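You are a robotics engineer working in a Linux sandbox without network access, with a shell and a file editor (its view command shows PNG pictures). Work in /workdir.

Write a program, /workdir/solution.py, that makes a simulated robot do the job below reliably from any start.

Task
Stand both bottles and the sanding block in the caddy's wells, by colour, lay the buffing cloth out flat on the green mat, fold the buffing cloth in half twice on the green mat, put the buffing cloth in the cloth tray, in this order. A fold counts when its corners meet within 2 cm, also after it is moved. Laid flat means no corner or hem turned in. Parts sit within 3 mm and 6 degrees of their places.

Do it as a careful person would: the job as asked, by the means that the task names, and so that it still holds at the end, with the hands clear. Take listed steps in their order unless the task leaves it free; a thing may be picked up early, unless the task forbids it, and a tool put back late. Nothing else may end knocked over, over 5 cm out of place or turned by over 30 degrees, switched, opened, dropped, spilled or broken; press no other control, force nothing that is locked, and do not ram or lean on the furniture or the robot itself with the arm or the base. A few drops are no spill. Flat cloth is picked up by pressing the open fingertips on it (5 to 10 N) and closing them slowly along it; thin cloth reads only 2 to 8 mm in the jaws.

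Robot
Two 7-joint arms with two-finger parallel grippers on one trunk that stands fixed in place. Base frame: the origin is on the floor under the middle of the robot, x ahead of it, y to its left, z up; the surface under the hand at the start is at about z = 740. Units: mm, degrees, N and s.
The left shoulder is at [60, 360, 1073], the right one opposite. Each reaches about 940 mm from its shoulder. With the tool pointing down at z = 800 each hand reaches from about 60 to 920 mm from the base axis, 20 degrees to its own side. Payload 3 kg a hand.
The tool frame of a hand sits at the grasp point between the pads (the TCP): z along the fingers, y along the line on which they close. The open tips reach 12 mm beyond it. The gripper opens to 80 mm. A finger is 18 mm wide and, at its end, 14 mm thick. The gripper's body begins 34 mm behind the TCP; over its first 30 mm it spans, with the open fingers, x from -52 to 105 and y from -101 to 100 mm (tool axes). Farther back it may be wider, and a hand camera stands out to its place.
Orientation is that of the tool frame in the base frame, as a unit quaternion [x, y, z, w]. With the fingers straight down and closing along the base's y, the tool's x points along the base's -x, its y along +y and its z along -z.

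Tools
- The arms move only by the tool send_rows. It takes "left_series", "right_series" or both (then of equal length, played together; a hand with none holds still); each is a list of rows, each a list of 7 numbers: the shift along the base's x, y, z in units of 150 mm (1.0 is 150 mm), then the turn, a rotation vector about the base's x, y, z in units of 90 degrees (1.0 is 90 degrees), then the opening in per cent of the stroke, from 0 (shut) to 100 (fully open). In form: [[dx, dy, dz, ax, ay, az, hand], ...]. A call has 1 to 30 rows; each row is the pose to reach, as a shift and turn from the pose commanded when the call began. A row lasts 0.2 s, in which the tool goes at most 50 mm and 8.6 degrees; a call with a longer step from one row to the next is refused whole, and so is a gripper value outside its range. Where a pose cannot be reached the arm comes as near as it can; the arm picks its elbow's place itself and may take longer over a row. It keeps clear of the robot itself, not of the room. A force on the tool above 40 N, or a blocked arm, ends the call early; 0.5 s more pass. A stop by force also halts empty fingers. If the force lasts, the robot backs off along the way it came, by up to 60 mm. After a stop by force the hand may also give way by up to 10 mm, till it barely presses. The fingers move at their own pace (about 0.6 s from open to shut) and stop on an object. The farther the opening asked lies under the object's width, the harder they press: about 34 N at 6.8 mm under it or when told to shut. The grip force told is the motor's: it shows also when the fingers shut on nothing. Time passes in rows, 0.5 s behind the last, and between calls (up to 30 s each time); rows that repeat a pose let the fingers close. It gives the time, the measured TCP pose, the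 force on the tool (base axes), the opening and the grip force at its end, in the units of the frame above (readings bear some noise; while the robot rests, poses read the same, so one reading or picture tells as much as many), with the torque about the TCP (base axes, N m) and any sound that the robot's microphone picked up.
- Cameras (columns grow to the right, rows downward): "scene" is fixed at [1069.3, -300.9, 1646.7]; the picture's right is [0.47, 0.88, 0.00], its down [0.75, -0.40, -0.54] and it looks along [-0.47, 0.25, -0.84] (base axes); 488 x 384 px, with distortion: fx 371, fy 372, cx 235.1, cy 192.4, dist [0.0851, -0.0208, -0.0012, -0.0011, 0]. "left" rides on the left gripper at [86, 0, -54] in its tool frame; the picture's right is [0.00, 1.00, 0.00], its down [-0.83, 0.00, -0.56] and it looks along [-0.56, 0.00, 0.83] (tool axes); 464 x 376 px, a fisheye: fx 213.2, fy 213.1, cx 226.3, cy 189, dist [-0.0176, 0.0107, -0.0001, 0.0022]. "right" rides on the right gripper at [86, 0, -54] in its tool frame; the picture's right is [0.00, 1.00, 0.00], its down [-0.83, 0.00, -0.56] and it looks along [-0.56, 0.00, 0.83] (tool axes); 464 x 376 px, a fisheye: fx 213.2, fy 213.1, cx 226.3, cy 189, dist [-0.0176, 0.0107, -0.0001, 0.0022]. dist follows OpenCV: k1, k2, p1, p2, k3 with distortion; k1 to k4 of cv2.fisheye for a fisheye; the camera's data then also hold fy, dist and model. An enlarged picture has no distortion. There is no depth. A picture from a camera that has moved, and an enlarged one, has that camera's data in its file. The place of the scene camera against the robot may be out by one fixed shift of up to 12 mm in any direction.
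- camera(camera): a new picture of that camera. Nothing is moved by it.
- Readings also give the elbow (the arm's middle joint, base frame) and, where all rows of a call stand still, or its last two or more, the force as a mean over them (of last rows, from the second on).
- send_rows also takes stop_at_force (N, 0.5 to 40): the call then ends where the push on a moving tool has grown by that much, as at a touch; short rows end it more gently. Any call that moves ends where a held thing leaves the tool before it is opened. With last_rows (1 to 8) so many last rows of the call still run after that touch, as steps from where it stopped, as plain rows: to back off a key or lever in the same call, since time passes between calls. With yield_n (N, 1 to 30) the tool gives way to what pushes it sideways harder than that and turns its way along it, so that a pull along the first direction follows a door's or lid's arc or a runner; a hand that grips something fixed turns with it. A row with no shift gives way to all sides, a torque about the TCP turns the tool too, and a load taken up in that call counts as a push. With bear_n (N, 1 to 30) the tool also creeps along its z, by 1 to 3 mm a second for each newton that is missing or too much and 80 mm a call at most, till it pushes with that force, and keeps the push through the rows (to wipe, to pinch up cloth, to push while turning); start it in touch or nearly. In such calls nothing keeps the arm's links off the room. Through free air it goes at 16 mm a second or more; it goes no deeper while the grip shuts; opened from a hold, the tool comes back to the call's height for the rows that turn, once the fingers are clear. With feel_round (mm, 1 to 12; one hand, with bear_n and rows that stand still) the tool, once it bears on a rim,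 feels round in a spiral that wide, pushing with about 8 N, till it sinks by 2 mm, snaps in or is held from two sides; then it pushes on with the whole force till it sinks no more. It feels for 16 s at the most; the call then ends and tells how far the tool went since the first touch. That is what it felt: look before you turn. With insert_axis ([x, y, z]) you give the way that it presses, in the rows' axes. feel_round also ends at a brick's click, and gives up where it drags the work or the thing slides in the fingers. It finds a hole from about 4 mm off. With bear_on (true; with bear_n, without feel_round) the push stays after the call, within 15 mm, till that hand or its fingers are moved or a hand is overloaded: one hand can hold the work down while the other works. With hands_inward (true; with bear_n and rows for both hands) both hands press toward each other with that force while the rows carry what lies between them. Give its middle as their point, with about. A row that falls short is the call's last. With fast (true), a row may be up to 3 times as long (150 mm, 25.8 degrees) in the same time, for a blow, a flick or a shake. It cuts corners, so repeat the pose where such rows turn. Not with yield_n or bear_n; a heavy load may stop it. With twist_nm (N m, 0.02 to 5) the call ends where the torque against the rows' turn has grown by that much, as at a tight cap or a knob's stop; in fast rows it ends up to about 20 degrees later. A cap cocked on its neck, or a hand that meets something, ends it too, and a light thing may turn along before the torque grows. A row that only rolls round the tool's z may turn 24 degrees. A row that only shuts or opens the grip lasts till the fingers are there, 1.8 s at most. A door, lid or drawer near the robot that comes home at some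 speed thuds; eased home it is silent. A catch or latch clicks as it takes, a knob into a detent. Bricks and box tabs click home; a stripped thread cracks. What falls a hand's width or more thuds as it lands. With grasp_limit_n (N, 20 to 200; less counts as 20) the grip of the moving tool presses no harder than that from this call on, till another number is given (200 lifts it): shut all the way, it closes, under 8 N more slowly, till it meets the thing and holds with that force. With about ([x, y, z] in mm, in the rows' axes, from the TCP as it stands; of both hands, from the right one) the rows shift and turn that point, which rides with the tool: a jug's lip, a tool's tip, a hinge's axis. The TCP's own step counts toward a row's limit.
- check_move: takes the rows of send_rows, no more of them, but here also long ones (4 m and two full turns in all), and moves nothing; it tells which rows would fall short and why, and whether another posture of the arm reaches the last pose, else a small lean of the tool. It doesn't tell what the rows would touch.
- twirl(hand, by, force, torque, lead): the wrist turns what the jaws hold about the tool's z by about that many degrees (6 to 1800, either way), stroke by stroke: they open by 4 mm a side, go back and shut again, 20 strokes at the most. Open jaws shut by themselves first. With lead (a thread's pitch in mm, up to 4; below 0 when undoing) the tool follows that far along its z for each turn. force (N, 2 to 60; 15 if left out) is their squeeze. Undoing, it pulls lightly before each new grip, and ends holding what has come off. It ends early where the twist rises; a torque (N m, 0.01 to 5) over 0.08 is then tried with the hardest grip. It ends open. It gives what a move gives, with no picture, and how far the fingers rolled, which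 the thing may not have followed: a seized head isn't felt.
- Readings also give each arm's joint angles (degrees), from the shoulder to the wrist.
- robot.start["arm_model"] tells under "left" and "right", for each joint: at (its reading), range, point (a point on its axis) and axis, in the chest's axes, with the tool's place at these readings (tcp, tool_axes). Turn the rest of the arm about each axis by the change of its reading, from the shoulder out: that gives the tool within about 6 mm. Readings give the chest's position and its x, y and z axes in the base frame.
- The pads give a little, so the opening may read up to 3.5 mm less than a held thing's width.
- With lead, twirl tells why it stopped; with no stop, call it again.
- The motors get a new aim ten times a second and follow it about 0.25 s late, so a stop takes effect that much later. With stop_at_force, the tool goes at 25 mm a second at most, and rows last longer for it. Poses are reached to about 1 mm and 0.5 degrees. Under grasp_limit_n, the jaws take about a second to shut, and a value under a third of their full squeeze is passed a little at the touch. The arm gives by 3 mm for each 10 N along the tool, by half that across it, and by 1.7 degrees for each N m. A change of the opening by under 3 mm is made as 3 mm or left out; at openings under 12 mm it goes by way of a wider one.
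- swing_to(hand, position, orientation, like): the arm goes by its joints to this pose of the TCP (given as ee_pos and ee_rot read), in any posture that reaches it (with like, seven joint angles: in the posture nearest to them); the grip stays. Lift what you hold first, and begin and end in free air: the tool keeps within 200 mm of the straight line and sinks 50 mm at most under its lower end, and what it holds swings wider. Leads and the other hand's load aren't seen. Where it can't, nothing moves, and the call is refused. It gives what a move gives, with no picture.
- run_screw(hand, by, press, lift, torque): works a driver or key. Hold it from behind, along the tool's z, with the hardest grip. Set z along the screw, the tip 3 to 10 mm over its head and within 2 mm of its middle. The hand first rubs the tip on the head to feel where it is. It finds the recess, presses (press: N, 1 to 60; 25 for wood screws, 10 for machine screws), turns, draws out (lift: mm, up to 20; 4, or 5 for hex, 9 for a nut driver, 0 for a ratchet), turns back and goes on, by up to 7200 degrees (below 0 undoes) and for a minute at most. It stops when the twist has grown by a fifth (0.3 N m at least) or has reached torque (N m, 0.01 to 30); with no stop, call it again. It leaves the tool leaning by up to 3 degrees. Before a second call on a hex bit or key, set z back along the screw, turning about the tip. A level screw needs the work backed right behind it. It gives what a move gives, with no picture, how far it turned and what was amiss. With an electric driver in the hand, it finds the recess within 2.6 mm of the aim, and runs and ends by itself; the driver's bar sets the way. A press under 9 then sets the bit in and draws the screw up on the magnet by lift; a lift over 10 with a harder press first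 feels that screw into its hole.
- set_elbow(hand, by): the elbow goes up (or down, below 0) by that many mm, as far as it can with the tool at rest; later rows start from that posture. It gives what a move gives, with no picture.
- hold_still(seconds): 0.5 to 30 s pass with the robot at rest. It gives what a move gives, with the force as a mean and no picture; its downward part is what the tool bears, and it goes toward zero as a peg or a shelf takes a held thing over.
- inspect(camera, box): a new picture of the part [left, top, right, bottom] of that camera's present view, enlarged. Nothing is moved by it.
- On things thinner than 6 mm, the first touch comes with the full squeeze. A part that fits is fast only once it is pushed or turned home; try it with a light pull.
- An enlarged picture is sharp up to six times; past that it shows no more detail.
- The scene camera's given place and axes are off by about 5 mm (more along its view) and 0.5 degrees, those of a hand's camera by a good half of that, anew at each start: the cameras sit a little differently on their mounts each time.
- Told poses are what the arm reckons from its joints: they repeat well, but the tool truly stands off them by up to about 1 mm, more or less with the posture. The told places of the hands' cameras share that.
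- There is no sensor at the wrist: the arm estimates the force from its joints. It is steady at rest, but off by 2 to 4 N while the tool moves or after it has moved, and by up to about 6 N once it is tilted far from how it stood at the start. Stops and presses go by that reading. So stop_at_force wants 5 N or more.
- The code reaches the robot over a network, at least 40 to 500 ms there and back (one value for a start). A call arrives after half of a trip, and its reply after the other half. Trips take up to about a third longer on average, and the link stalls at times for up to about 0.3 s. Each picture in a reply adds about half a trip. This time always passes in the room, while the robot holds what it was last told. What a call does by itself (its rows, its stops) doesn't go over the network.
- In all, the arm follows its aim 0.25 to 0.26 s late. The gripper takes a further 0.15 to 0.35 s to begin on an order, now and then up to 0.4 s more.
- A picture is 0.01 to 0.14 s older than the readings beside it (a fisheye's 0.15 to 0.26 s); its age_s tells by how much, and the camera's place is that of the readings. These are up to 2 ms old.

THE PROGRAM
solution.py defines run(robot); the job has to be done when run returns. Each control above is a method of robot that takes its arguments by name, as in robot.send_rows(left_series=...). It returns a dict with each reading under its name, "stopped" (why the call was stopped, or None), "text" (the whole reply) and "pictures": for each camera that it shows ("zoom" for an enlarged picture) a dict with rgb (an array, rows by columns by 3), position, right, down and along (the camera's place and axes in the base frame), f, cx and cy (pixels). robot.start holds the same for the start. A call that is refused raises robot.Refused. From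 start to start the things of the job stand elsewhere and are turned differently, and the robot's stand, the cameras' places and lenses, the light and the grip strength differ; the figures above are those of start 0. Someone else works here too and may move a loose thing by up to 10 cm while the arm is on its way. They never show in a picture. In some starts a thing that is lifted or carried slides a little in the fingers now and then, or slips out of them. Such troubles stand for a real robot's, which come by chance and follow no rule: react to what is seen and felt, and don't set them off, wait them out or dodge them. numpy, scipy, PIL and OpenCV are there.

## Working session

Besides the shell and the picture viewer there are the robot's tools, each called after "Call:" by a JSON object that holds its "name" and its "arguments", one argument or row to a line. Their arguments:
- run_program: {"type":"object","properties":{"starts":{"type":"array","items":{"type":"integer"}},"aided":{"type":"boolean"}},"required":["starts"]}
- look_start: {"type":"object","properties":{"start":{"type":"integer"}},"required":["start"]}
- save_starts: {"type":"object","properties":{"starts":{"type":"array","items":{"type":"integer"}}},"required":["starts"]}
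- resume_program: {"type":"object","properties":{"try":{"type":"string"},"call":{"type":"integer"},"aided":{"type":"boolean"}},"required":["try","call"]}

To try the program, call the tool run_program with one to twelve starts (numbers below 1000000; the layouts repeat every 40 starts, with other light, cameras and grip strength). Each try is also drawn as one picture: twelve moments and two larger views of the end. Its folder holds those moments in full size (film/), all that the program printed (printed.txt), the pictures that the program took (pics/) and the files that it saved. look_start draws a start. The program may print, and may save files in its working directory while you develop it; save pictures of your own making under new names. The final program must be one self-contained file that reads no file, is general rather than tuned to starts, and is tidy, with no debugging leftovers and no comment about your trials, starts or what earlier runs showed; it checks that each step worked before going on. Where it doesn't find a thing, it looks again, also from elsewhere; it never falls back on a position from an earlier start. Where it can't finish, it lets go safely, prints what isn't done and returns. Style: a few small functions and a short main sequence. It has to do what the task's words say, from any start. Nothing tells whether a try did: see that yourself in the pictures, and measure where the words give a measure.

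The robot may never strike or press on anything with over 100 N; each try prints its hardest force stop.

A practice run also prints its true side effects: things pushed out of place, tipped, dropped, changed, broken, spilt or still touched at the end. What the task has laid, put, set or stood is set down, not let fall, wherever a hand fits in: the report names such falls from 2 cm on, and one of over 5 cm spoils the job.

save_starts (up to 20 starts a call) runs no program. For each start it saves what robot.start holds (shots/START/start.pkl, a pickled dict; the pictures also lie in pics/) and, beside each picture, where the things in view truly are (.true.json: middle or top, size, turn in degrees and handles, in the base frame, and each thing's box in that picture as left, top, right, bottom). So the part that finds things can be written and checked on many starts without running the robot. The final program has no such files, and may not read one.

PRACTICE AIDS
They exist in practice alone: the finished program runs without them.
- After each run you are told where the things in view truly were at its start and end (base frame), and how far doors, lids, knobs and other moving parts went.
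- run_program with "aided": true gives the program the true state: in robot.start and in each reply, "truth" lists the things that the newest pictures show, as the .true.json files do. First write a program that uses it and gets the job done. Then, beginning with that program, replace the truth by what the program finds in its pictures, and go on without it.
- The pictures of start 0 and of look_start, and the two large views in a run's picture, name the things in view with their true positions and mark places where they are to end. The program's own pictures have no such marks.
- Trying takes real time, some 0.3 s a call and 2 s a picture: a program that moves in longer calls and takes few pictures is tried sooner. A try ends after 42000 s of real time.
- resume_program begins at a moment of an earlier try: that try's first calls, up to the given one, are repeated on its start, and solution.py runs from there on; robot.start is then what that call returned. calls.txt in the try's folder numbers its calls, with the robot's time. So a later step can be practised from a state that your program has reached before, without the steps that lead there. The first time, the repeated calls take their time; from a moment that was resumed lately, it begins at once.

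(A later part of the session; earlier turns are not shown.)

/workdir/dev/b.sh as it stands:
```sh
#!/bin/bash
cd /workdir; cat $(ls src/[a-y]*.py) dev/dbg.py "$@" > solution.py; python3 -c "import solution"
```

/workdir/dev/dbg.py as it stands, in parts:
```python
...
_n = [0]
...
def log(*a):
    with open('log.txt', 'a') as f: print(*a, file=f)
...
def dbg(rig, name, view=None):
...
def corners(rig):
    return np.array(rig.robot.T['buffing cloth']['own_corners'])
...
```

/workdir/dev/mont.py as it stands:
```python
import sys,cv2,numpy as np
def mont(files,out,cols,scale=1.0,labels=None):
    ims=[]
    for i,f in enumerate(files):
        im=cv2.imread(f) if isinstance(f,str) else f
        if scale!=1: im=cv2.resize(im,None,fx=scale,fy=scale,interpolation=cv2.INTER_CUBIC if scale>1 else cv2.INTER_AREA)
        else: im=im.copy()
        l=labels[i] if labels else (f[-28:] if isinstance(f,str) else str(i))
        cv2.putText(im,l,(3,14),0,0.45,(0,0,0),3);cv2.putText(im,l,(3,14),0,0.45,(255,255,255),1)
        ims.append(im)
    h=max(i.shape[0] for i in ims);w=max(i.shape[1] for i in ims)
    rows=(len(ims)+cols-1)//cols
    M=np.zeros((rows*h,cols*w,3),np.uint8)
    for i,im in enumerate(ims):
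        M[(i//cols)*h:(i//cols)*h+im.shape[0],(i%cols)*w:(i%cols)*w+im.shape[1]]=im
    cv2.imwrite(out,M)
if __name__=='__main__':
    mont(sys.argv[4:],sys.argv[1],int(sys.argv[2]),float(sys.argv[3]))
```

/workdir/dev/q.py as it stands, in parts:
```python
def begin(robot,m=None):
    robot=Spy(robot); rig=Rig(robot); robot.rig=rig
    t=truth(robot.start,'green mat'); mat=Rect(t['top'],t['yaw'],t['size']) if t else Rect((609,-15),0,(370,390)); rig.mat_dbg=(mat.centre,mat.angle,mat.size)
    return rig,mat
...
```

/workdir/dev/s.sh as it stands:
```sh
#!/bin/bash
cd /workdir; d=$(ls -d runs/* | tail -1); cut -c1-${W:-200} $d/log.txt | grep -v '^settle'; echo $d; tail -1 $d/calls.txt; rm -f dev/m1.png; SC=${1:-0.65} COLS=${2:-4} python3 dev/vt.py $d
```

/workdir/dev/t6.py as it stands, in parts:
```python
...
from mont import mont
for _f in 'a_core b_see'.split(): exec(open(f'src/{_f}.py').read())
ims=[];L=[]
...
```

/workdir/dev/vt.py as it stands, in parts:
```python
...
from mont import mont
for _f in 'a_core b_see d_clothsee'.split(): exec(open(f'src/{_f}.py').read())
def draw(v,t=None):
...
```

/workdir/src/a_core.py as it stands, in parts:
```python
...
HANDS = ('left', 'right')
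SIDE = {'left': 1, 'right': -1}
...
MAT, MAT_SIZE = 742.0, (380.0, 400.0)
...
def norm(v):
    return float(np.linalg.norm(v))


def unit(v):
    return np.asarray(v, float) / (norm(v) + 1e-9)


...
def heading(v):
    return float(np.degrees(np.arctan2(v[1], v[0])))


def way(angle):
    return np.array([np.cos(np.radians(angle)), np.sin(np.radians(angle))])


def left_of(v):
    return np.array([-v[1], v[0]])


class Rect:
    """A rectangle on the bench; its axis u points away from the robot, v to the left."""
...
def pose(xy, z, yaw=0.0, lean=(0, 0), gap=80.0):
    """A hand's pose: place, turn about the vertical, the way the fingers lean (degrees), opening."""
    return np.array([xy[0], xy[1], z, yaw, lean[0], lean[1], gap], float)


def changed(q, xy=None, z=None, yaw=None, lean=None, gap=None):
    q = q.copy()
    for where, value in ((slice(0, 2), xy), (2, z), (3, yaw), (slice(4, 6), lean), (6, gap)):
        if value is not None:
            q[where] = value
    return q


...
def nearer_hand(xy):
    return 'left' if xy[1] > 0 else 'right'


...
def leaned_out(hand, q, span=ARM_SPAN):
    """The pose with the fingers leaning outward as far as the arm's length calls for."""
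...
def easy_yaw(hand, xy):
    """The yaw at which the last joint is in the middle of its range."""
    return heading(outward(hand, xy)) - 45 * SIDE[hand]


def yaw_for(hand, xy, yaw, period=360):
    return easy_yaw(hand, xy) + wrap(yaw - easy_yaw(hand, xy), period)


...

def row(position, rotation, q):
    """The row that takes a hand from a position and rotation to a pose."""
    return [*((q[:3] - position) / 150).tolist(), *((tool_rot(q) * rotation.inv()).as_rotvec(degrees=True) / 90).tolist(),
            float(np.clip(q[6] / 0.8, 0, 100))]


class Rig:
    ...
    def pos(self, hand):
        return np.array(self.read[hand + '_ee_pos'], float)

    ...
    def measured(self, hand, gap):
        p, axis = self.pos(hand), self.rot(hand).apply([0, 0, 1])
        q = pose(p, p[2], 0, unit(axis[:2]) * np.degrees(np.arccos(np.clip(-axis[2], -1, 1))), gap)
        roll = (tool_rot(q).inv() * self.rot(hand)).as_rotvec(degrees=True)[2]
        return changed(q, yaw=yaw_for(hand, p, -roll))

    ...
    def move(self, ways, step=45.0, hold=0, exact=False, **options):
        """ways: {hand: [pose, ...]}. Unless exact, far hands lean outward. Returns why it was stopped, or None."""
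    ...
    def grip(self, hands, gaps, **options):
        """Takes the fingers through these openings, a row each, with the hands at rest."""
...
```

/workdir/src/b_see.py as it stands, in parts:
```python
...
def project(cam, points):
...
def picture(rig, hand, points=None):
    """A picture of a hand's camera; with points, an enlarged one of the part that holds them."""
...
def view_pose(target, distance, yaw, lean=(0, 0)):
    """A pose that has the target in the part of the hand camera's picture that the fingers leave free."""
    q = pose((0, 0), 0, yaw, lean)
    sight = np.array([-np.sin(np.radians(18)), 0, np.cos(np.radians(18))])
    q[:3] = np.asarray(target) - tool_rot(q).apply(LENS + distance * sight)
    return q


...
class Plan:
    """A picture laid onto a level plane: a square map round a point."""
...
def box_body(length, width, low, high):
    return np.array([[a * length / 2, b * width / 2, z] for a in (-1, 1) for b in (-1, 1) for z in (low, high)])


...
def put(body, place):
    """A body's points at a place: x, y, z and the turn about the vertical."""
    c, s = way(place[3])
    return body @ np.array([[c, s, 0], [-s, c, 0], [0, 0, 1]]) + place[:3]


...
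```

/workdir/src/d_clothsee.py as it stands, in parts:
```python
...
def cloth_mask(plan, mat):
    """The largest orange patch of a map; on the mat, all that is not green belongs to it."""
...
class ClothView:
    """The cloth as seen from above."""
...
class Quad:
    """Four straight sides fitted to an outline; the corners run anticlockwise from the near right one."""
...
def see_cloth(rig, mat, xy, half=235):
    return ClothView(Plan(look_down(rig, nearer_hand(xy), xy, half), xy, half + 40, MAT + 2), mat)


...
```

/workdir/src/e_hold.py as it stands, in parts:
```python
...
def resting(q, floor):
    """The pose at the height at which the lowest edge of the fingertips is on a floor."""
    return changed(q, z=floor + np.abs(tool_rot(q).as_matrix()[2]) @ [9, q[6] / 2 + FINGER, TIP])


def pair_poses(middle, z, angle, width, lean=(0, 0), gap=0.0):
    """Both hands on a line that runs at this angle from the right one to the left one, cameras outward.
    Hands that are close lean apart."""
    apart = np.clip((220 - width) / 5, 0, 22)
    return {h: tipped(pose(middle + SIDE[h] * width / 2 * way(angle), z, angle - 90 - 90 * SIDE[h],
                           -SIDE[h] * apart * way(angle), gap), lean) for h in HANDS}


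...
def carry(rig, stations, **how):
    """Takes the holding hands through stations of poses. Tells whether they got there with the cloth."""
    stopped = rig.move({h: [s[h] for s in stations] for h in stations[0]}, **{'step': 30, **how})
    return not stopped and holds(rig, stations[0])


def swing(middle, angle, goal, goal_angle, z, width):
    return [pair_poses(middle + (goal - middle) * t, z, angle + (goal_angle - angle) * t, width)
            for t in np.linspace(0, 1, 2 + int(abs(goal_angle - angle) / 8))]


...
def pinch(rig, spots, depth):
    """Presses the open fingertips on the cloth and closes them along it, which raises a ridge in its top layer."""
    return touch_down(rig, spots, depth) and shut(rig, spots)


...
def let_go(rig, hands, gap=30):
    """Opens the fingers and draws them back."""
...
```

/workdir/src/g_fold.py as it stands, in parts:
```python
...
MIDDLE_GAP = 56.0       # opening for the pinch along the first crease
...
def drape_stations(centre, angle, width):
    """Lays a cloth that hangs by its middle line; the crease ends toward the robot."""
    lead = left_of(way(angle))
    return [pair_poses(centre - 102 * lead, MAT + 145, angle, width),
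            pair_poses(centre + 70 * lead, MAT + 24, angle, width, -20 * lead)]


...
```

View /workdir/dev/m1.png

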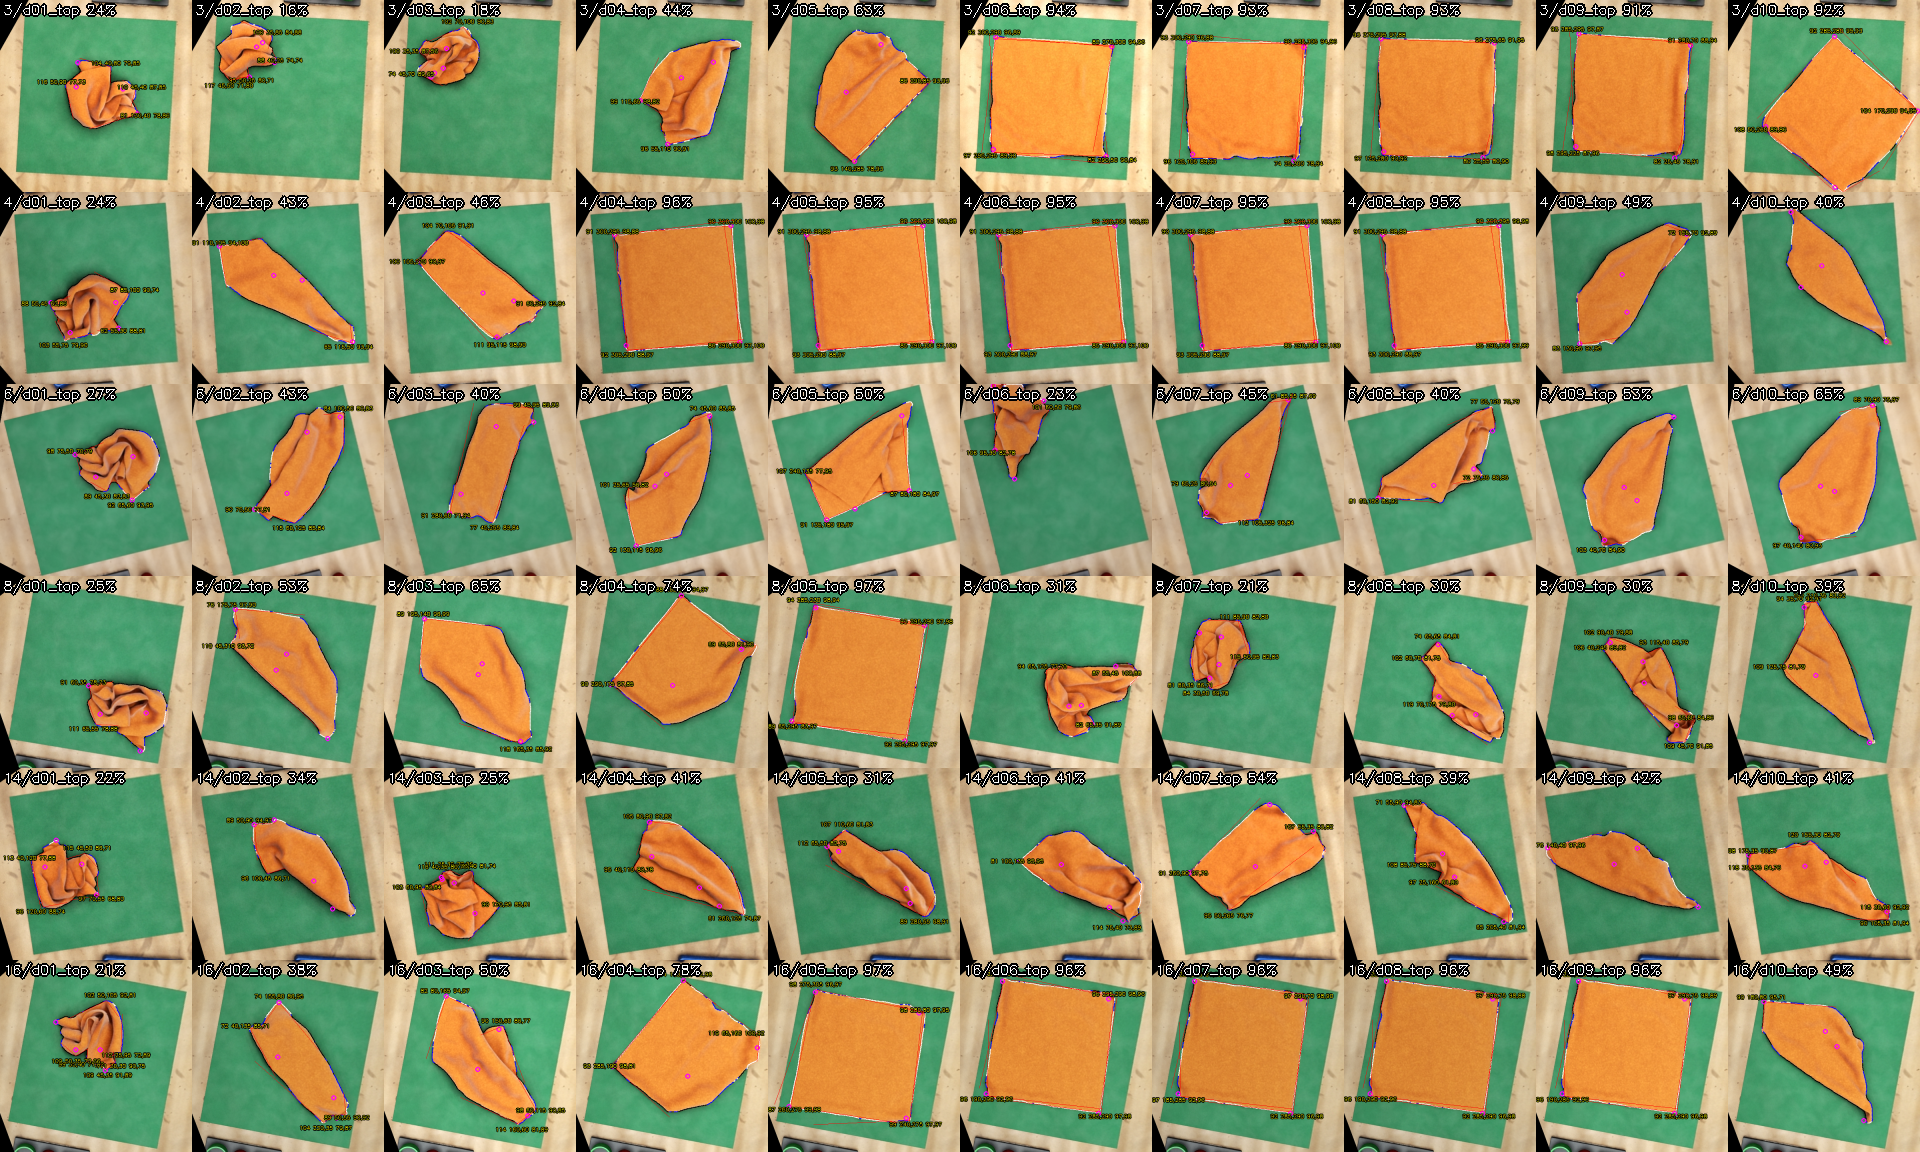

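```bash
cd /workdir && for s in 3:06 4:04 8:05 16:05 1:05 2:04; do grep -A1 "^d${s#*:}_top" runs/070_start${s%:*}/log.txt | cut -c1-200 | sed 's/.*\] \[\[/[[/' | paste - -; done; grep -h "out of reach" runs/070_start{4,6,8,14,16}/log.txt | sed 's/ hand out of reach, approached as far as the arm can//' | cut -c1-200 | awk 'NR==1||NR>4&&NR<12'; SC=0.9 COLS=4 python3 dev/vt.py runs/070_start3/d06* runs/070_start4/d04* runs/070_start8/d05* runs/070_start16/d05* runs/070_start1/d06* runs/070_start1/d10* runs/070_start2/d05* runs/070_start2/d09*
```

```text
[[774, 131, 744], [492, 114, 760], [498, -166, 743], [788, -143, 754]] 0.94	  quad [[491, -168], [786, -149], [765, 133], [483, 129]] [288. 290.] 9.2 11.4
[[864, 118, 747], [580, 126, 756], [551, -151, 744], [842, -173, 743]] 0.95	  quad [[552, -152], [843, -175], [867, 120], [580, 139]] [290. 294.] 3.5 3.9
[[829, 297, 743], [546, 247, 745], [606, -36, 743], [878, 8, 743]] 1.0	  quad [[595, -39], [882, 2], [834, 296], [540, 250]] [293. 296.] 7.7 11.1
[[616, -54, 743], [875, -2, 754], [843, 261, 743], [550, 232, 743]] 0.97	  quad [[606, -57], [894, -13], [847, 278], [552, 234]] [295. 295.] 11.3 9.6
[[836, 186, 747], [542, 189, 752], [556, -100, 743], [835, -104, 743]] 0.97	  quad [[551, -101], [837, -105], [840, 187], [537, 199]] [294. 296.] 8.4 7.5
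[[769, -54, 743], [764, 227, 757], [469, 229, 744], [481, -67, 747]] 0.98	  quad [[479, -69], [773, -48], [765, 239], [466, 230]] [293. 297.] 5.6 5.2
  call 71 left: row 3 (row 3: the arm is stretched; short by 20.0 mm and 3.0 degrees)
  call 77 left: row 9 (row 9: the arm would meet the other arm; short by 24.0 mm and 0.0 degrees)
  call 88 left: row 11 (row 11: the arm would meet the other arm; short by 19.0 mm and 2.0 degrees) | right hand out of reach, approached as far as the arm can: row 11 (row 11: the arm would meet the 
  call 89 right: row 1 (row 1: the arm would meet the other arm; short by 28.0 mm and 7.0 degrees)
  call 101 left: row 14 (row 14: the arm would meet the other arm; short by 29.0 mm and 8.0 degrees)
  call 39 right: row 14 (row 14: the arm would meet the other arm; short by 7.0 mm and 2.0 degrees)
  call 99 right: row 24 (row 24: the arm would meet the other arm; short by 24.0 mm and 0.0 degrees)
  call 100 right: row 1 (row 1: the arm would meet the other arm; short by 24.0 mm and 0.0 degrees)
```

View /workdir/dev/m1.png

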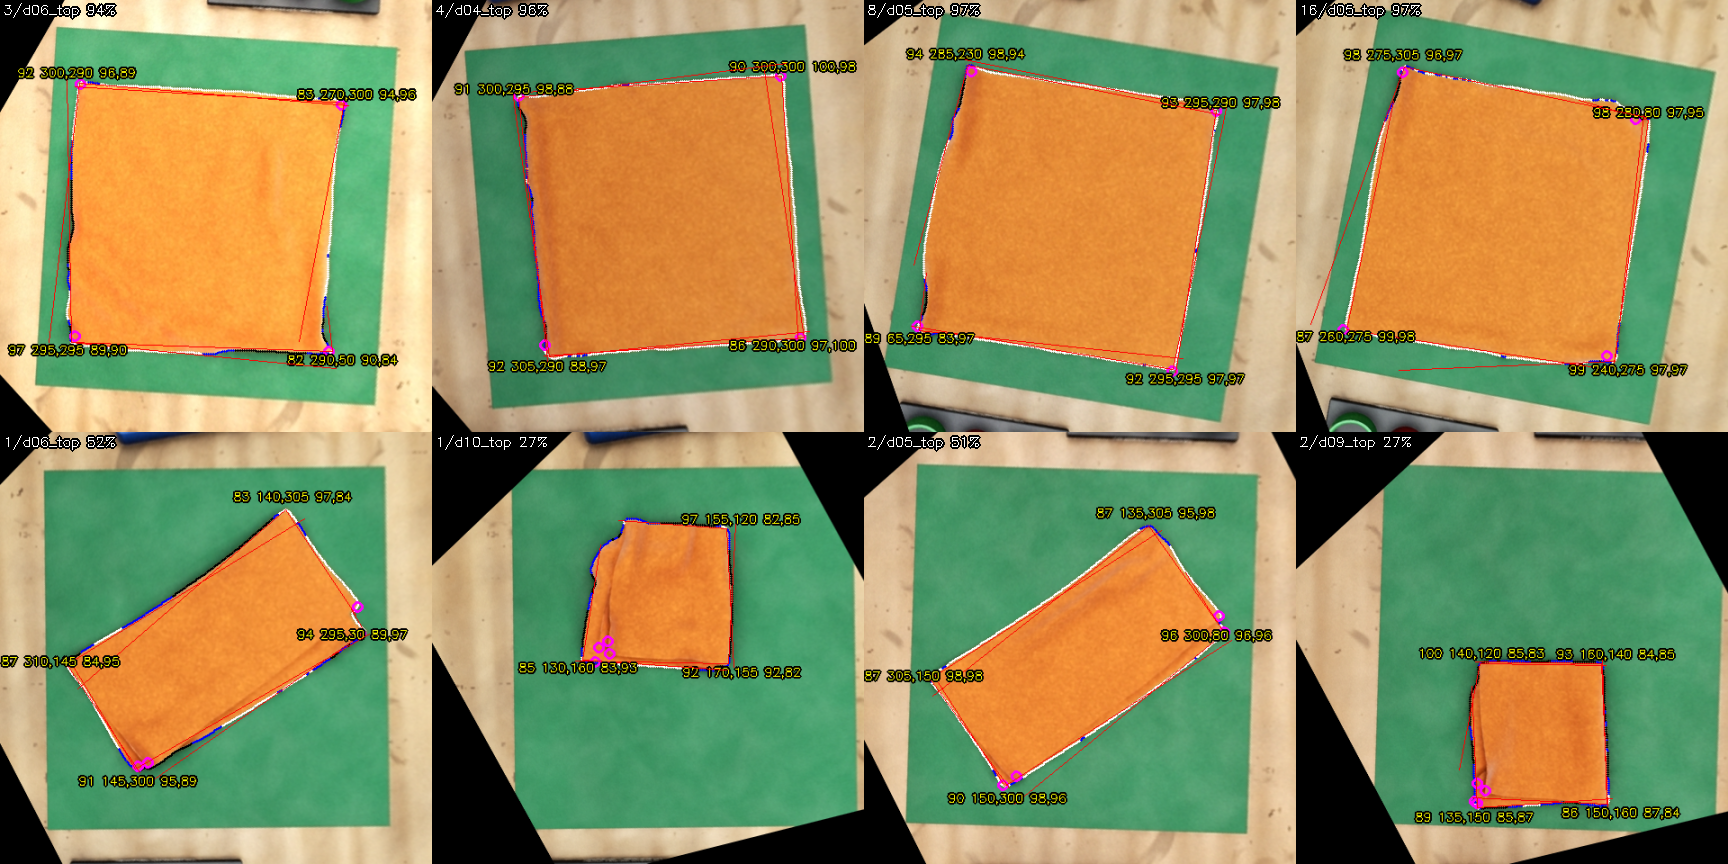

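```bash
cd /workdir && for s in 1 2; do sed -n '/^fold once/,$p' runs/070_start$s/log.txt | grep -v "^settle\|as was asked" | cut -c1-150; done; python3 - <<'E'
import json
d=json.load(open('shots/0/pics/000_scene.true.json'))
print([t for t in (d if isinstance(d,list) else d['things']) if 'buffing' in t['name']])
E
```

```text
fold once [0. 0.] 145 50
  pressed [(1.8, 7.8, -0.02), (2.0, 8.3, -0.24)]
  shut [2.5, 2.5] call 84
d06_top t 239.3 call 91 [80.0, 80.0] [[601, 167, 772], [590, 171, 763], [837, 24, 753], [834, -6, 745]] 0.53
  quad [[514, 59], [759, -109], [853, 22], [588, 184]] [154. 303.] 11.6 10.7
fold again [-90. -40.] 90 4
  pressed [(0.1, 8.6, 0.17), (0.0, 5.6, -0.2)]
  shut [2.5, 2.5] call 100
d07_near call 102 [2.5, 2.5] [[633, 151, 793], [628, 144, 793], [837, 25, 753], [832, -5, 745]]
d08_near call 105 [2.5, 2.5] [[700, 70, 818], [700, 61, 818], [584, 53, 743], [596, 39, 743]]
  corner [560.  52.] -26.3 -20.8
d09_near call 107 [2.5, 2.5] [[616, 58, 784], [617, 49, 785], [584, 53, 743], [596, 39, 743]]
  corner [571.9  51.3] -14.4 -21.5
d10_top t 291.6 call 115 [79.5, 80.0] [[594, 46, 764], [582, 39, 752], [578, 55, 743], [592, 32, 743]] 0.26
  quad [[590, -94], [727, -100], [729, 66], [556, 55]] [155. 158.] 15.3 11.8
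  pressed [(0.3, 6.9, -0.24)]
  shut [5.0] call 122
d11_near call 124 [79.5, 4.0] [[619, 14, 808], [616, 10, 803], [620, 19, 792], [587, 32, 743]]
d12_top t 320.4 call 130 [79.5, 80.0] [[592, 42, 763], [586, 33, 758], [577, 49, 743], [587, 32, 743]] 0.26
  quad [[594, -96], [729, -105], [727, 67], [555, 49]] [154. 159.] 13.0 11.3
fold once [ 0. 15.] 145 62
  pressed [(2.1, 6.5, -0.07), (1.5, 7.9, -0.14)]
  shut [2.6, 2.9] call 76
d05_top t 224.9 call 84 [80.1, 77.7] [[787, 40, 746], [562, 218, 756], [547, 228, 743], [793, 58, 743]] 0.52
  quad [[468, 110], [712, -61], [802, 59], [551, 233]] [150. 302.] 9.9 6.7
fold again [-90.  80.] 90 19
  pressed [(0.3, 8.5, -0.03), (-0.5, 6.2, -0.28)]
  shut [3.4, 3.9] call 94
d06_near call 96 [3.4, 2.9] [[789, 58, 745], [588, 192, 799], [589, 196, 790], [793, 58, 743]]
d07_near call 99 [3.1, 3.1] [[557, 244, 743], [655, 217, 824], [654, 221, 816], [558, 248, 762]]
  corner [534.7 240.8] -6.0 15.6
d08_near call 101 [3.1, 3.1] [[557, 244, 743], [589, 226, 791], [589, 230, 782], [558, 248, 763]]
  corner [543.1 240.8] 2.4 15.6
d09_top t 278.3 call 108 [80.1, 80.1] [[551, 244, 744], [563, 232, 767], [554, 224, 757], [554, 246, 757]] 0.26
  quad [[546, 88], [693, 89], [700, 244], [550, 252]] [148. 159.] 10.8 8.6
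  pressed [(0.4, 7.8, -0.16)]
  shut [4.9] call 114
d10_near call 116 [3.4, 80.1] [[593, 199, 791], [591, 194, 821], [584, 190, 807], [590, 196, 816]]
  tray [599. 426.] [602. 430.]
d11_top t 314.8 call 126 [80.1, 80.1] [[663, 493, 755], [656, 493, 763], [642, 500, 762], [664, 499, 764]] 0.27
  quad [[528, 346], [681, 355], [677, 509], [509, 493]] [151. 160.] 14.1 13.1
[{'name': 'buffing cloth', 'centre': [568.0, 45.0, 763.0], 'corners': [[663.0, 52.0, 767.0], [533.0, 113.0, 744.0], [469.0, 40.0, 753.0], [570.0, -28.0, 755.0]], 'top_z': 816.0, 'own_corners': [[608.0, -19.0, 743.0], [663.0, 52.0, 767.0], [519.0, 28.0, 743.0], [504.0, -41.0, 753.0]], 'lies_open': 0.22, 'box': [221, 151, 278, 205]}]
```

```bash
cd /workdir && cat > dev/vz.py <<'E'
import sys,pickle,glob,os;sys.path.insert(0,'dev')
from mont import mont
for _f in 'a_core b_see d_clothsee'.split(): exec(open(f'src/{_f}.py').read())
ims=[];L=[];H=int(os.environ.get('HALF',185));N=int(os.environ.get('N',480))
for f in sys.argv[1:]:
    if f.endswith('png'):
        im=cv2.imread(f); ims.append(cv2.resize(im,None,fx=N/max(im.shape),fy=N/max(im.shape))); L.append(f[14:-4]); continue
    cam,t,c,m=pickle.load(open(f,'rb'))[:4]
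    v=ClothView(Plan(cam,c,260,744),Rect(*m)); p=Plan(cam,v.centre,H,744,2*H/N)
    g=p.rgb[:,:,1].astype(float); mk=cloth_mask(p,Rect(*m)); med=np.median(g[mk]); im=p.rgb[:,:,::-1].copy()
    e=np.clip((cv2.GaussianBlur(g,(0,0),1)/med-1)*330+150,0,255).astype(np.uint8); im[mk]=e[mk][:,None]
    for k in (t['own_corners'] if t else []):
        k=np.array(k); kk=cam['position']+(k-cam['position'])*(744-cam['position'][2])/(k[2]-cam['position'][2])
        o=tuple(((kk[:2]-p.origin)/p.grain).astype(int).tolist()); cv2.circle(im,o,3,(255,0,255),1); cv2.putText(im,f'{k[2]-743:.0f}',(o[0]+6,o[1]+4),0,0.4,(0,0,255),1)
    ims.append(im); L.append(f[5:8]+f[14:-4])
mont(ims,'dev/m1.png',int(os.environ.get('COLS',4)),1,L)
E
COLS=3 python3 dev/vz.py runs/070_start1/d0[56]* runs/070_start3/d06* runs/070_start2/d0[45]* runs/070_start3/d09*
```

```text
(no output)
```

View /workdir/dev/m1.png

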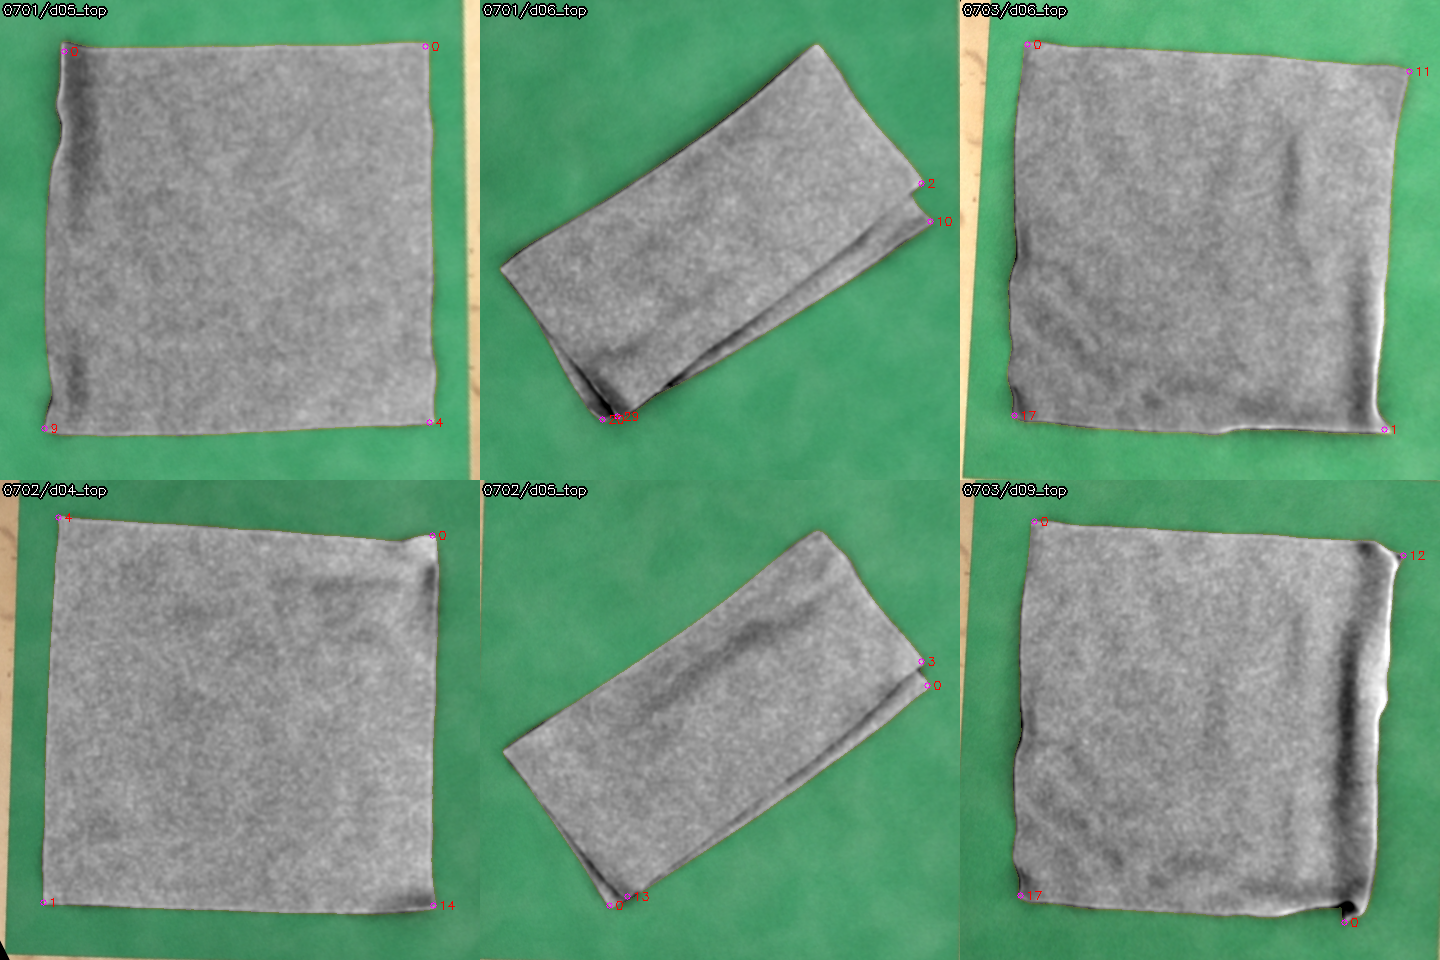

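```bash
cd /workdir && cat > dev/k2.py <<'E'

def run(robot):
    rig,mat=begin(robot); obs=np.zeros((1,3))
    v=ClothView(Plan(picture(rig,nearer_hand(mat.centre)),mat.centre,275,744),mat); sheet=Quad(v.outline)
    C=corners(rig); C=C[np.argsort(C[:,1])]; R,Lf=C[:2],C[2:]
    R=R[np.argsort(R[:,0])]; Lf=Lf[np.argsort(Lf[:,0])]
    right,left=R[:,:2].mean(0),Lf[:,:2].mean(0)
    middle, facing, width = (left + right) / 2, heading(left - right), norm(left - right) - 26
    centre,angle=mat.centre,145
    spots = {h:resting(q,MAT) for h,q in pair_poses(middle, MAT, facing, width, gap=MIDDLE_GAP).items()}
    log([q.round().tolist() for q in spots.values()]); dbg(rig,'flat')
    pinch(rig, spots, 2); dbg(rig,'pinched')
    carry(rig,[pair_poses(middle,MAT+180,facing,width)],hold=3); dbg(rig,'hang')
    carry(rig, swing(middle, facing, centre - 102 * left_of(way(angle)), angle, MAT + 180, width), hold=3); dbg(rig,'swung'); log([rig.measured(h,0).round().tolist() for h in HANDS])
    carry(rig, drape_stations(centre, angle, width), step=25); dbg(rig,'draped'); log([rig.measured(h,0).round().tolist() for h in HANDS])
    let_go(rig,HANDS); dbg(rig,'free')
E
dev/b.sh dev/q.py dev/k2.py
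```

```text
(no output)
```

Call:
{"name": "resume_program", "arguments": {
  "try": "070_start1",
  "call": 75,
  "aided": true
}}

```text
start 1: the program ran to its end; ended at 239 s after 24 calls; force stops 0; side effects: none; picture: runs/071_start1/film.png
truly, at the start (base frame, mm): polish bottle middle [469.0, 362.0, 790.0], turned 165.0 degrees; sealant bottle middle [713.0, 391.0, 786.0], turned 54.0 degrees; sanding block middle [623.0, 385.0, 763.0], turned 14.0 degrees; buffing cloth middle [671.0, 64.0, 763.0], its own corners [[608.0, 93.0, 746.0], [598.0, 2.0, 760.0], [724.0, 95.0, 743.0], [688.0, 166.0, 743.0]], 23% lying open; green mat top [676.0, 40.0, 742.0], turned -90.0 degrees; cloth tray top [654.0, -304.0, 744.0], turned -99.0 degrees; blue test lead middle [590.0, 681.0, 742.0]; cloth tray middle [654.0, -304.0, 752.0], turned -99.0 degrees; red test lead middle [590.0, 581.0, 742.0]
truly, at the end (base frame, mm): polish bottle middle [469.0, 362.0, 790.0], turned 165.0 degrees; sealant bottle middle [713.0, 391.0, 786.0], turned 54.0 degrees; sanding block middle [623.0, 385.0, 763.0], turned 14.0 degrees; buffing cloth middle [673.0, 39.0, 745.0], its own corners [[598.0, 170.0, 762.0], [585.0, 181.0, 743.0], [834.0, 25.0, 753.0], [831.0, -6.0, 745.0]], 53% lying open; green mat top [676.0, 40.0, 742.0], turned -90.0 degrees; cloth tray top [654.0, -304.0, 744.0], turned -99.0 degrees; cloth tray middle [654.0, -304.0, 752.0], turned -99.0 degrees; polishing caddy middle [608.0, 310.0, 754.0], turned 0.0 degrees
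```

```bash
cd /workdir && dev/s.sh 0.6 6
```

```text
  quad [[546, -100], [832, -104], [836, 188], [533, 200]] [294. 297.] 8.4 7.5
[[689.0, 175.0, 754.0, -89.0, 0.0, 0.0, 56.0], [695.0, -89.0, 754.0, 91.0, 0.0, 0.0, 56.0]]
d01_flat t 195.4 call 5 [79.5, 80.0] [[836, 186, 747], [542, 189, 752], [556, -100, 743], [835, -104, 743]] 0.97
  STOP call 11 stopped in row 6 (right hand): the force on the tool changed by as much as was asked; the commanded pose now lies on the row's line, as far along as the tool got
  pressed [(2.2, 6.3, 0.11), (2.1, 6.2, -0.1)]
  shut [2.8, 2.5] call 14
d02_pinched t 223.5 call 15 [2.8, 2.5] [[823, 187, 750], [558, 192, 751], [558, -102, 743], [814, -108, 743]] 0.91
d03_hang t 226.3 call 17 [2.8, 2.5] [[697, 181, 771], [682, 196, 773], [693, -95, 761], [711, -105, 789]] 0.09
d04_swung t 231.4 call 19 [2.8, 2.5] [[631, 210, 776], [610, 205, 776], [857, 50, 771], [879, 63, 801]] 0.1
[[627.0, 199.0, 922.0, -35.0, 0.0, -0.0, 0.0], [842.0, 48.0, 922.0, 145.0, 27.0, 14.0, 0.0]]
d05_draped t 235.1 call 21 [2.8, 2.5] [[598, 170, 762], [585, 181, 743], [834, 25, 753], [830, -6, 745]] 0.52
[[528.0, 58.0, 766.0, -35.0, 11.0, 16.0, 0.0], [744.0, -93.0, 766.0, 145.0, 11.0, 16.0, 0.0]]
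d06_free t 238.6 call 24 [29.8, 30.5] [[598, 170, 762], [585, 181, 743], [834, 25, 753], [831, -6, 745]] 0.53
runs/071_start1
99 238.8 s inspect
```

```bash
cd /workdir && cat > dev/k3.py <<'E'

def drag(rig,hand,xy,shift,force=5,depth=4,yaw=None):
    q=resting(leaned_out(hand,pose(xy,MAT+14,easy_yaw(hand,xy)+45*SIDE[hand] if yaw is None else yaw,gap=0),690),MAT)
    rig.move({hand:[changed(rig.aim[hand],z=max(rig.aim[hand][2],q[2]+50),gap=0),changed(q,z=q[2]+50),changed(q,z=q[2]+depth+4)]},step=30,exact=True)
    rig.move({hand:[changed(q,z=q[2]+depth-2)]},step=1.4,exact=True,stop_at_force=8)
    rig.grip([hand],[0,0],bear_n=force); p=rig.measured(hand,0); log('  pressed',round(p[2]-q[2],1),rig.read[hand+'_ft_force'],q[4:6].round())
    n=max(int(norm(shift)/4),1); rig.read=rig.robot.send_rows(**{hand+'_series':[[*(np.array(shift)*(i+1)/n/150).tolist(),0,0,0,0,0] for i in range(n)]})
    log('  dragged',(rig.pos(hand)-p[:3]).round(1),rig.read[hand+'_ft_force'])
    rig.move({hand:[changed(rig.measured(hand,0),z=q[2]+60)]},step=25,exact=True)
def run(robot):
    rig,mat=begin(robot); dbg(rig,'s')
    rig.move({'left':[changed(rig.aim['left'],xy=(500,250),z=900,yaw=0,lean=(0,0))]})
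    rig.move({'right':[changed(rig.aim['right'],z=900,lean=(0,0))]})
    drag(rig,'right',np.array([800,-12.]),(3,31)); dbg(rig,'s')
    drag(rig,'left',np.array([600,150.]),(-12,12)); dbg(rig,'s')
    drag(rig,'left',np.array([590,170.]),(0,0),12); dbg(rig,'s')
    v=see_cloth(rig,mat,mat.centre); dbg(rig,'top',v); Quad(v.outline)
E
dev/b.sh dev/q.py dev/k3.py; cat > dev/z.sh <<'E'
#!/bin/bash
cd /workdir; d=$(ls -d runs/* | tail -1); cut -c1-${W:-170} $d/log.txt | grep -v '^settle\|as was asked'; echo $d $(tail -1 $d/calls.txt); rm -f dev/m1.png; python3 dev/vz.py $d/d[0-9]*${1:-top}*
E
chmod +x dev/z.sh
```

```text
(no output)
```

Call:
{"name": "resume_program", "arguments": {
  "try": "071_start1",
  "call": 99,
  "aided": true
}}

```text
start 1: the program ran to its end; ended at 281 s after 28 calls; force stops 0; side effects: none; picture: runs/072_start1/film.png
truly, at the start (base frame, mm): polish bottle middle [469.0, 362.0, 790.0], turned 165.0 degrees; sealant bottle middle [713.0, 391.0, 786.0], turned 54.0 degrees; sanding block middle [623.0, 385.0, 763.0], turned 14.0 degrees; buffing cloth middle [671.0, 64.0, 763.0], its own corners [[608.0, 93.0, 746.0], [598.0, 2.0, 760.0], [724.0, 95.0, 743.0], [688.0, 166.0, 743.0]], 23% lying open; green mat top [676.0, 40.0, 742.0], turned -90.0 degrees; cloth tray top [654.0, -304.0, 744.0], turned -99.0 degrees; blue test lead middle [590.0, 681.0, 742.0]; cloth tray middle [654.0, -304.0, 752.0], turned -99.0 degrees; red test lead middle [590.0, 581.0, 742.0]
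truly, at the end (base frame, mm): polish bottle middle [469.0, 362.0, 790.0], turned 165.0 degrees; sealant bottle middle [713.0, 391.0, 786.0], turned 54.0 degrees; sanding block middle [623.0, 385.0, 763.0], turned 14.0 degrees; buffing cloth middle [671.0, 49.0, 745.0], its own corners [[578.0, 184.0, 751.0], [584.0, 182.0, 743.0], [836.0, 28.0, 747.0], [831.0, 36.0, 748.0]], 52% lying open; green mat top [676.0, 40.0, 742.0], turned -90.0 degrees; cloth tray top [654.0, -304.0, 744.0], turned -99.0 degrees
```

```bash
cd /workdir && COLS=1 dev/z.sh
```

```text
d01_s t 238.8 call 4 [29.8, 30.5] [[598, 170, 762], [585, 181, 743], [834, 25, 753], [831, -6, 745]] 0.53
  pressed 2.8 [-2.9, 1.0, 4.5] [15.  7.]
  dragged [ 3.2 29.9 -0.2] [1.3, -1.8, 2.6]
d02_s t 254.6 call 12 [29.8, 0.0] [[590, 177, 754], [585, 181, 743], [835, 28, 747], [832, 26, 748]] 0.52
  pressed 3.1 [-2.6, 0.7, 5.4] [0. 0.]
  dragged [-10.8  10.9   0.1] [4.0, -3.0, 3.5]
d03_s t 263.2 call 18 [0.0, 0.0] [[578, 184, 751], [584, 182, 743], [836, 28, 747], [831, 36, 748]] 0.52
  pressed 3.0 [-3.2, 1.6, 10.3] [0. 0.]
  dragged [0. 0. 0.] [-3.8, 1.5, 11.2]
d04_s t 269.8 call 24 [0.0, 0.0] [[578, 184, 751], [584, 182, 743], [836, 28, 747], [831, 36, 748]] 0.52
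d05_top t 280.4 call 28 [80.0, 80.0] [[578, 184, 751], [584, 182, 743], [836, 28, 747], [831, 36, 748]] 0.52
  quad [[501, 58], [760, -93], [836, 34], [574, 190]] [149. 302.] 5.8 6.7
runs/072_start1 127 280.6 s inspect
```

View /workdir/dev/m1.png

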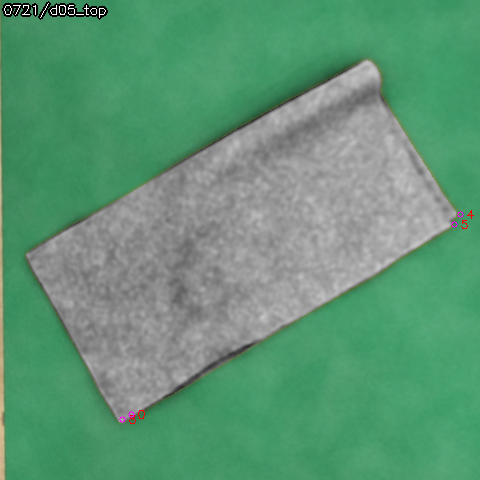

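```bash
cd /workdir && sed -n '/^def drag/,/^def run/p' dev/k3.py | head -n -1 > dev/k4.py && cat >> dev/k4.py <<'E'
def closeup(rig,hand,xy,toward,tilt,dist,half=45):
    yaw=yaw_for(hand,xy,heading(toward)); q=view_pose([*xy,MAT+5],dist,yaw,(tilt-18)*unit(toward))
    rig.move({hand:[changed(rig.aim[hand],z=max(rig.aim[hand][2],q[2]),gap=80),q]},hold=1)
    cam=picture(rig,hand,put(box_body(2*half,2*half,0,25),[*xy,MAT,yaw])); im=cam['rgb'][:,:,::-1].copy()
    for u in project(cam,corners(rig)): cv2.circle(im,tuple(u.astype(int).tolist()),3,(255,0,255),1)
    _n[0]+=1; cv2.imwrite(f'd{_n[0]:02d}_topc.png',im); log(im.shape)
def run(robot):
    rig,mat=begin(robot); dbg(rig,'s'); c=np.array([560,235.])
    closeup(rig,'left',c,(1,-1),0,200); closeup(rig,'left',c,(1,-1),50,200)
    drag(rig,'left',np.array([580,205.]),(-3,16),5,8); dbg(rig,'s')
    closeup(rig,'left',c,(1,-1),50,200)
    drag(rig,'left',np.array([563,236.]),(0,0),15,10); dbg(rig,'s')
    closeup(rig,'left',c,(1,-1),50,200)
E
dev/b.sh dev/q.py dev/k4.py
```

```text
(no output)
```

Call:
{"name": "resume_program", "arguments": {
  "try": "070_start2",
  "call": 108,
  "aided": true
}}

```text
start 2: the program ran to its end; ended at 311 s after 24 calls; force stops 2, the hardest at 61 N; side effects: none; picture: runs/073_start2/film.png
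truly, at the start (base frame, mm): polish bottle middle [721.0, -370.0, 790.0], turned 135.0 degrees; sealant bottle middle [567.0, -362.0, 786.0], turned -12.0 degrees; sanding block middle [612.0, -292.0, 763.0], turned 175.0 degrees; buffing cloth middle [644.0, 59.0, 766.0], its own corners [[698.0, 51.0, 743.0], [709.0, 137.0, 757.0], [622.0, 4.0, 762.0], [640.0, -50.0, 743.0]], 21% lying open; green mat top [634.0, 75.0, 742.0], turned 92.0 degrees; cloth tray top [601.0, 428.0, 744.0], turned 91.0 degrees; right lamp cluster middle [525.0, -514.0, 804.0], turned 92.0 degrees; red plug middle [621.0, -441.0, 746.0], turned 92.0 degrees; cloth tray middle [601.0, 428.0, 752.0], turned 91.0 degrees; polishing caddy middle [711.0, -193.0, 754.0], turned -178.0 degrees; red plug middle [622.0, -491.0, 746.0], turned 92.0 degrees; blue plug middle [623.0, -541.0, 746.0], turned 92.0 degrees; red test lead middle [740.0, -463.0, 742.0]
truly, at the end (base frame, mm): polish bottle middle [721.0, -370.0, 790.0], turned 135.0 degrees; sealant bottle middle [567.0, -362.0, 786.0], turned -12.0 degrees; sanding block middle [612.0, -292.0, 763.0], turned 175.0 degrees; buffing cloth middle [620.0, 172.0, 748.0], its own corners [[551.0, 244.0, 743.0], [564.0, 248.0, 760.0], [548.0, 221.0, 752.0], [554.0, 248.0, 753.0]], 25% lying open; green mat top [634.0, 75.0, 742.0], turned 92.0 degrees; cloth tray top [601.0, 428.0, 744.0], turned 91.0 degrees; cloth tray middle [601.0, 428.0, 752.0], turned 91.0 degrees; right lamp cluster middle [525.0, -514.0, 804.0], turned 92.0 degrees
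```

```bash
cd /workdir && N=400 COLS=4 dev/z.sh
```

```text
d01_s t 278.6 call 4 [80.1, 80.1] [[551, 244, 744], [563, 232, 767], [554, 224, 757], [554, 246, 757]] 0.26
(464, 464, 3)
(464, 464, 3)
  pressed 5.6 [-0.5, -0.2, 3.8] [0. 0.]
  dragged [-2.3 15.4 -0.3] [0.7, -3.0, 4.3]
d04_s t 295.5 call 14 [0.0, 80.1] [[551, 244, 743], [566, 248, 761], [548, 221, 754], [554, 247, 755]] 0.25
(464, 464, 3)
  pressed 4.5 [-2.1, 0.0, 9.7] [0. 0.]
  dragged [ 0.   0.  -0.1] [-2.7, -0.1, 11.2]
d06_s t 307.4 call 22 [0.0, 80.1] [[551, 244, 743], [564, 248, 760], [548, 221, 752], [554, 248, 753]] 0.25
(464, 464, 3)
runs/073_start2 132 310.9 s inspect
```

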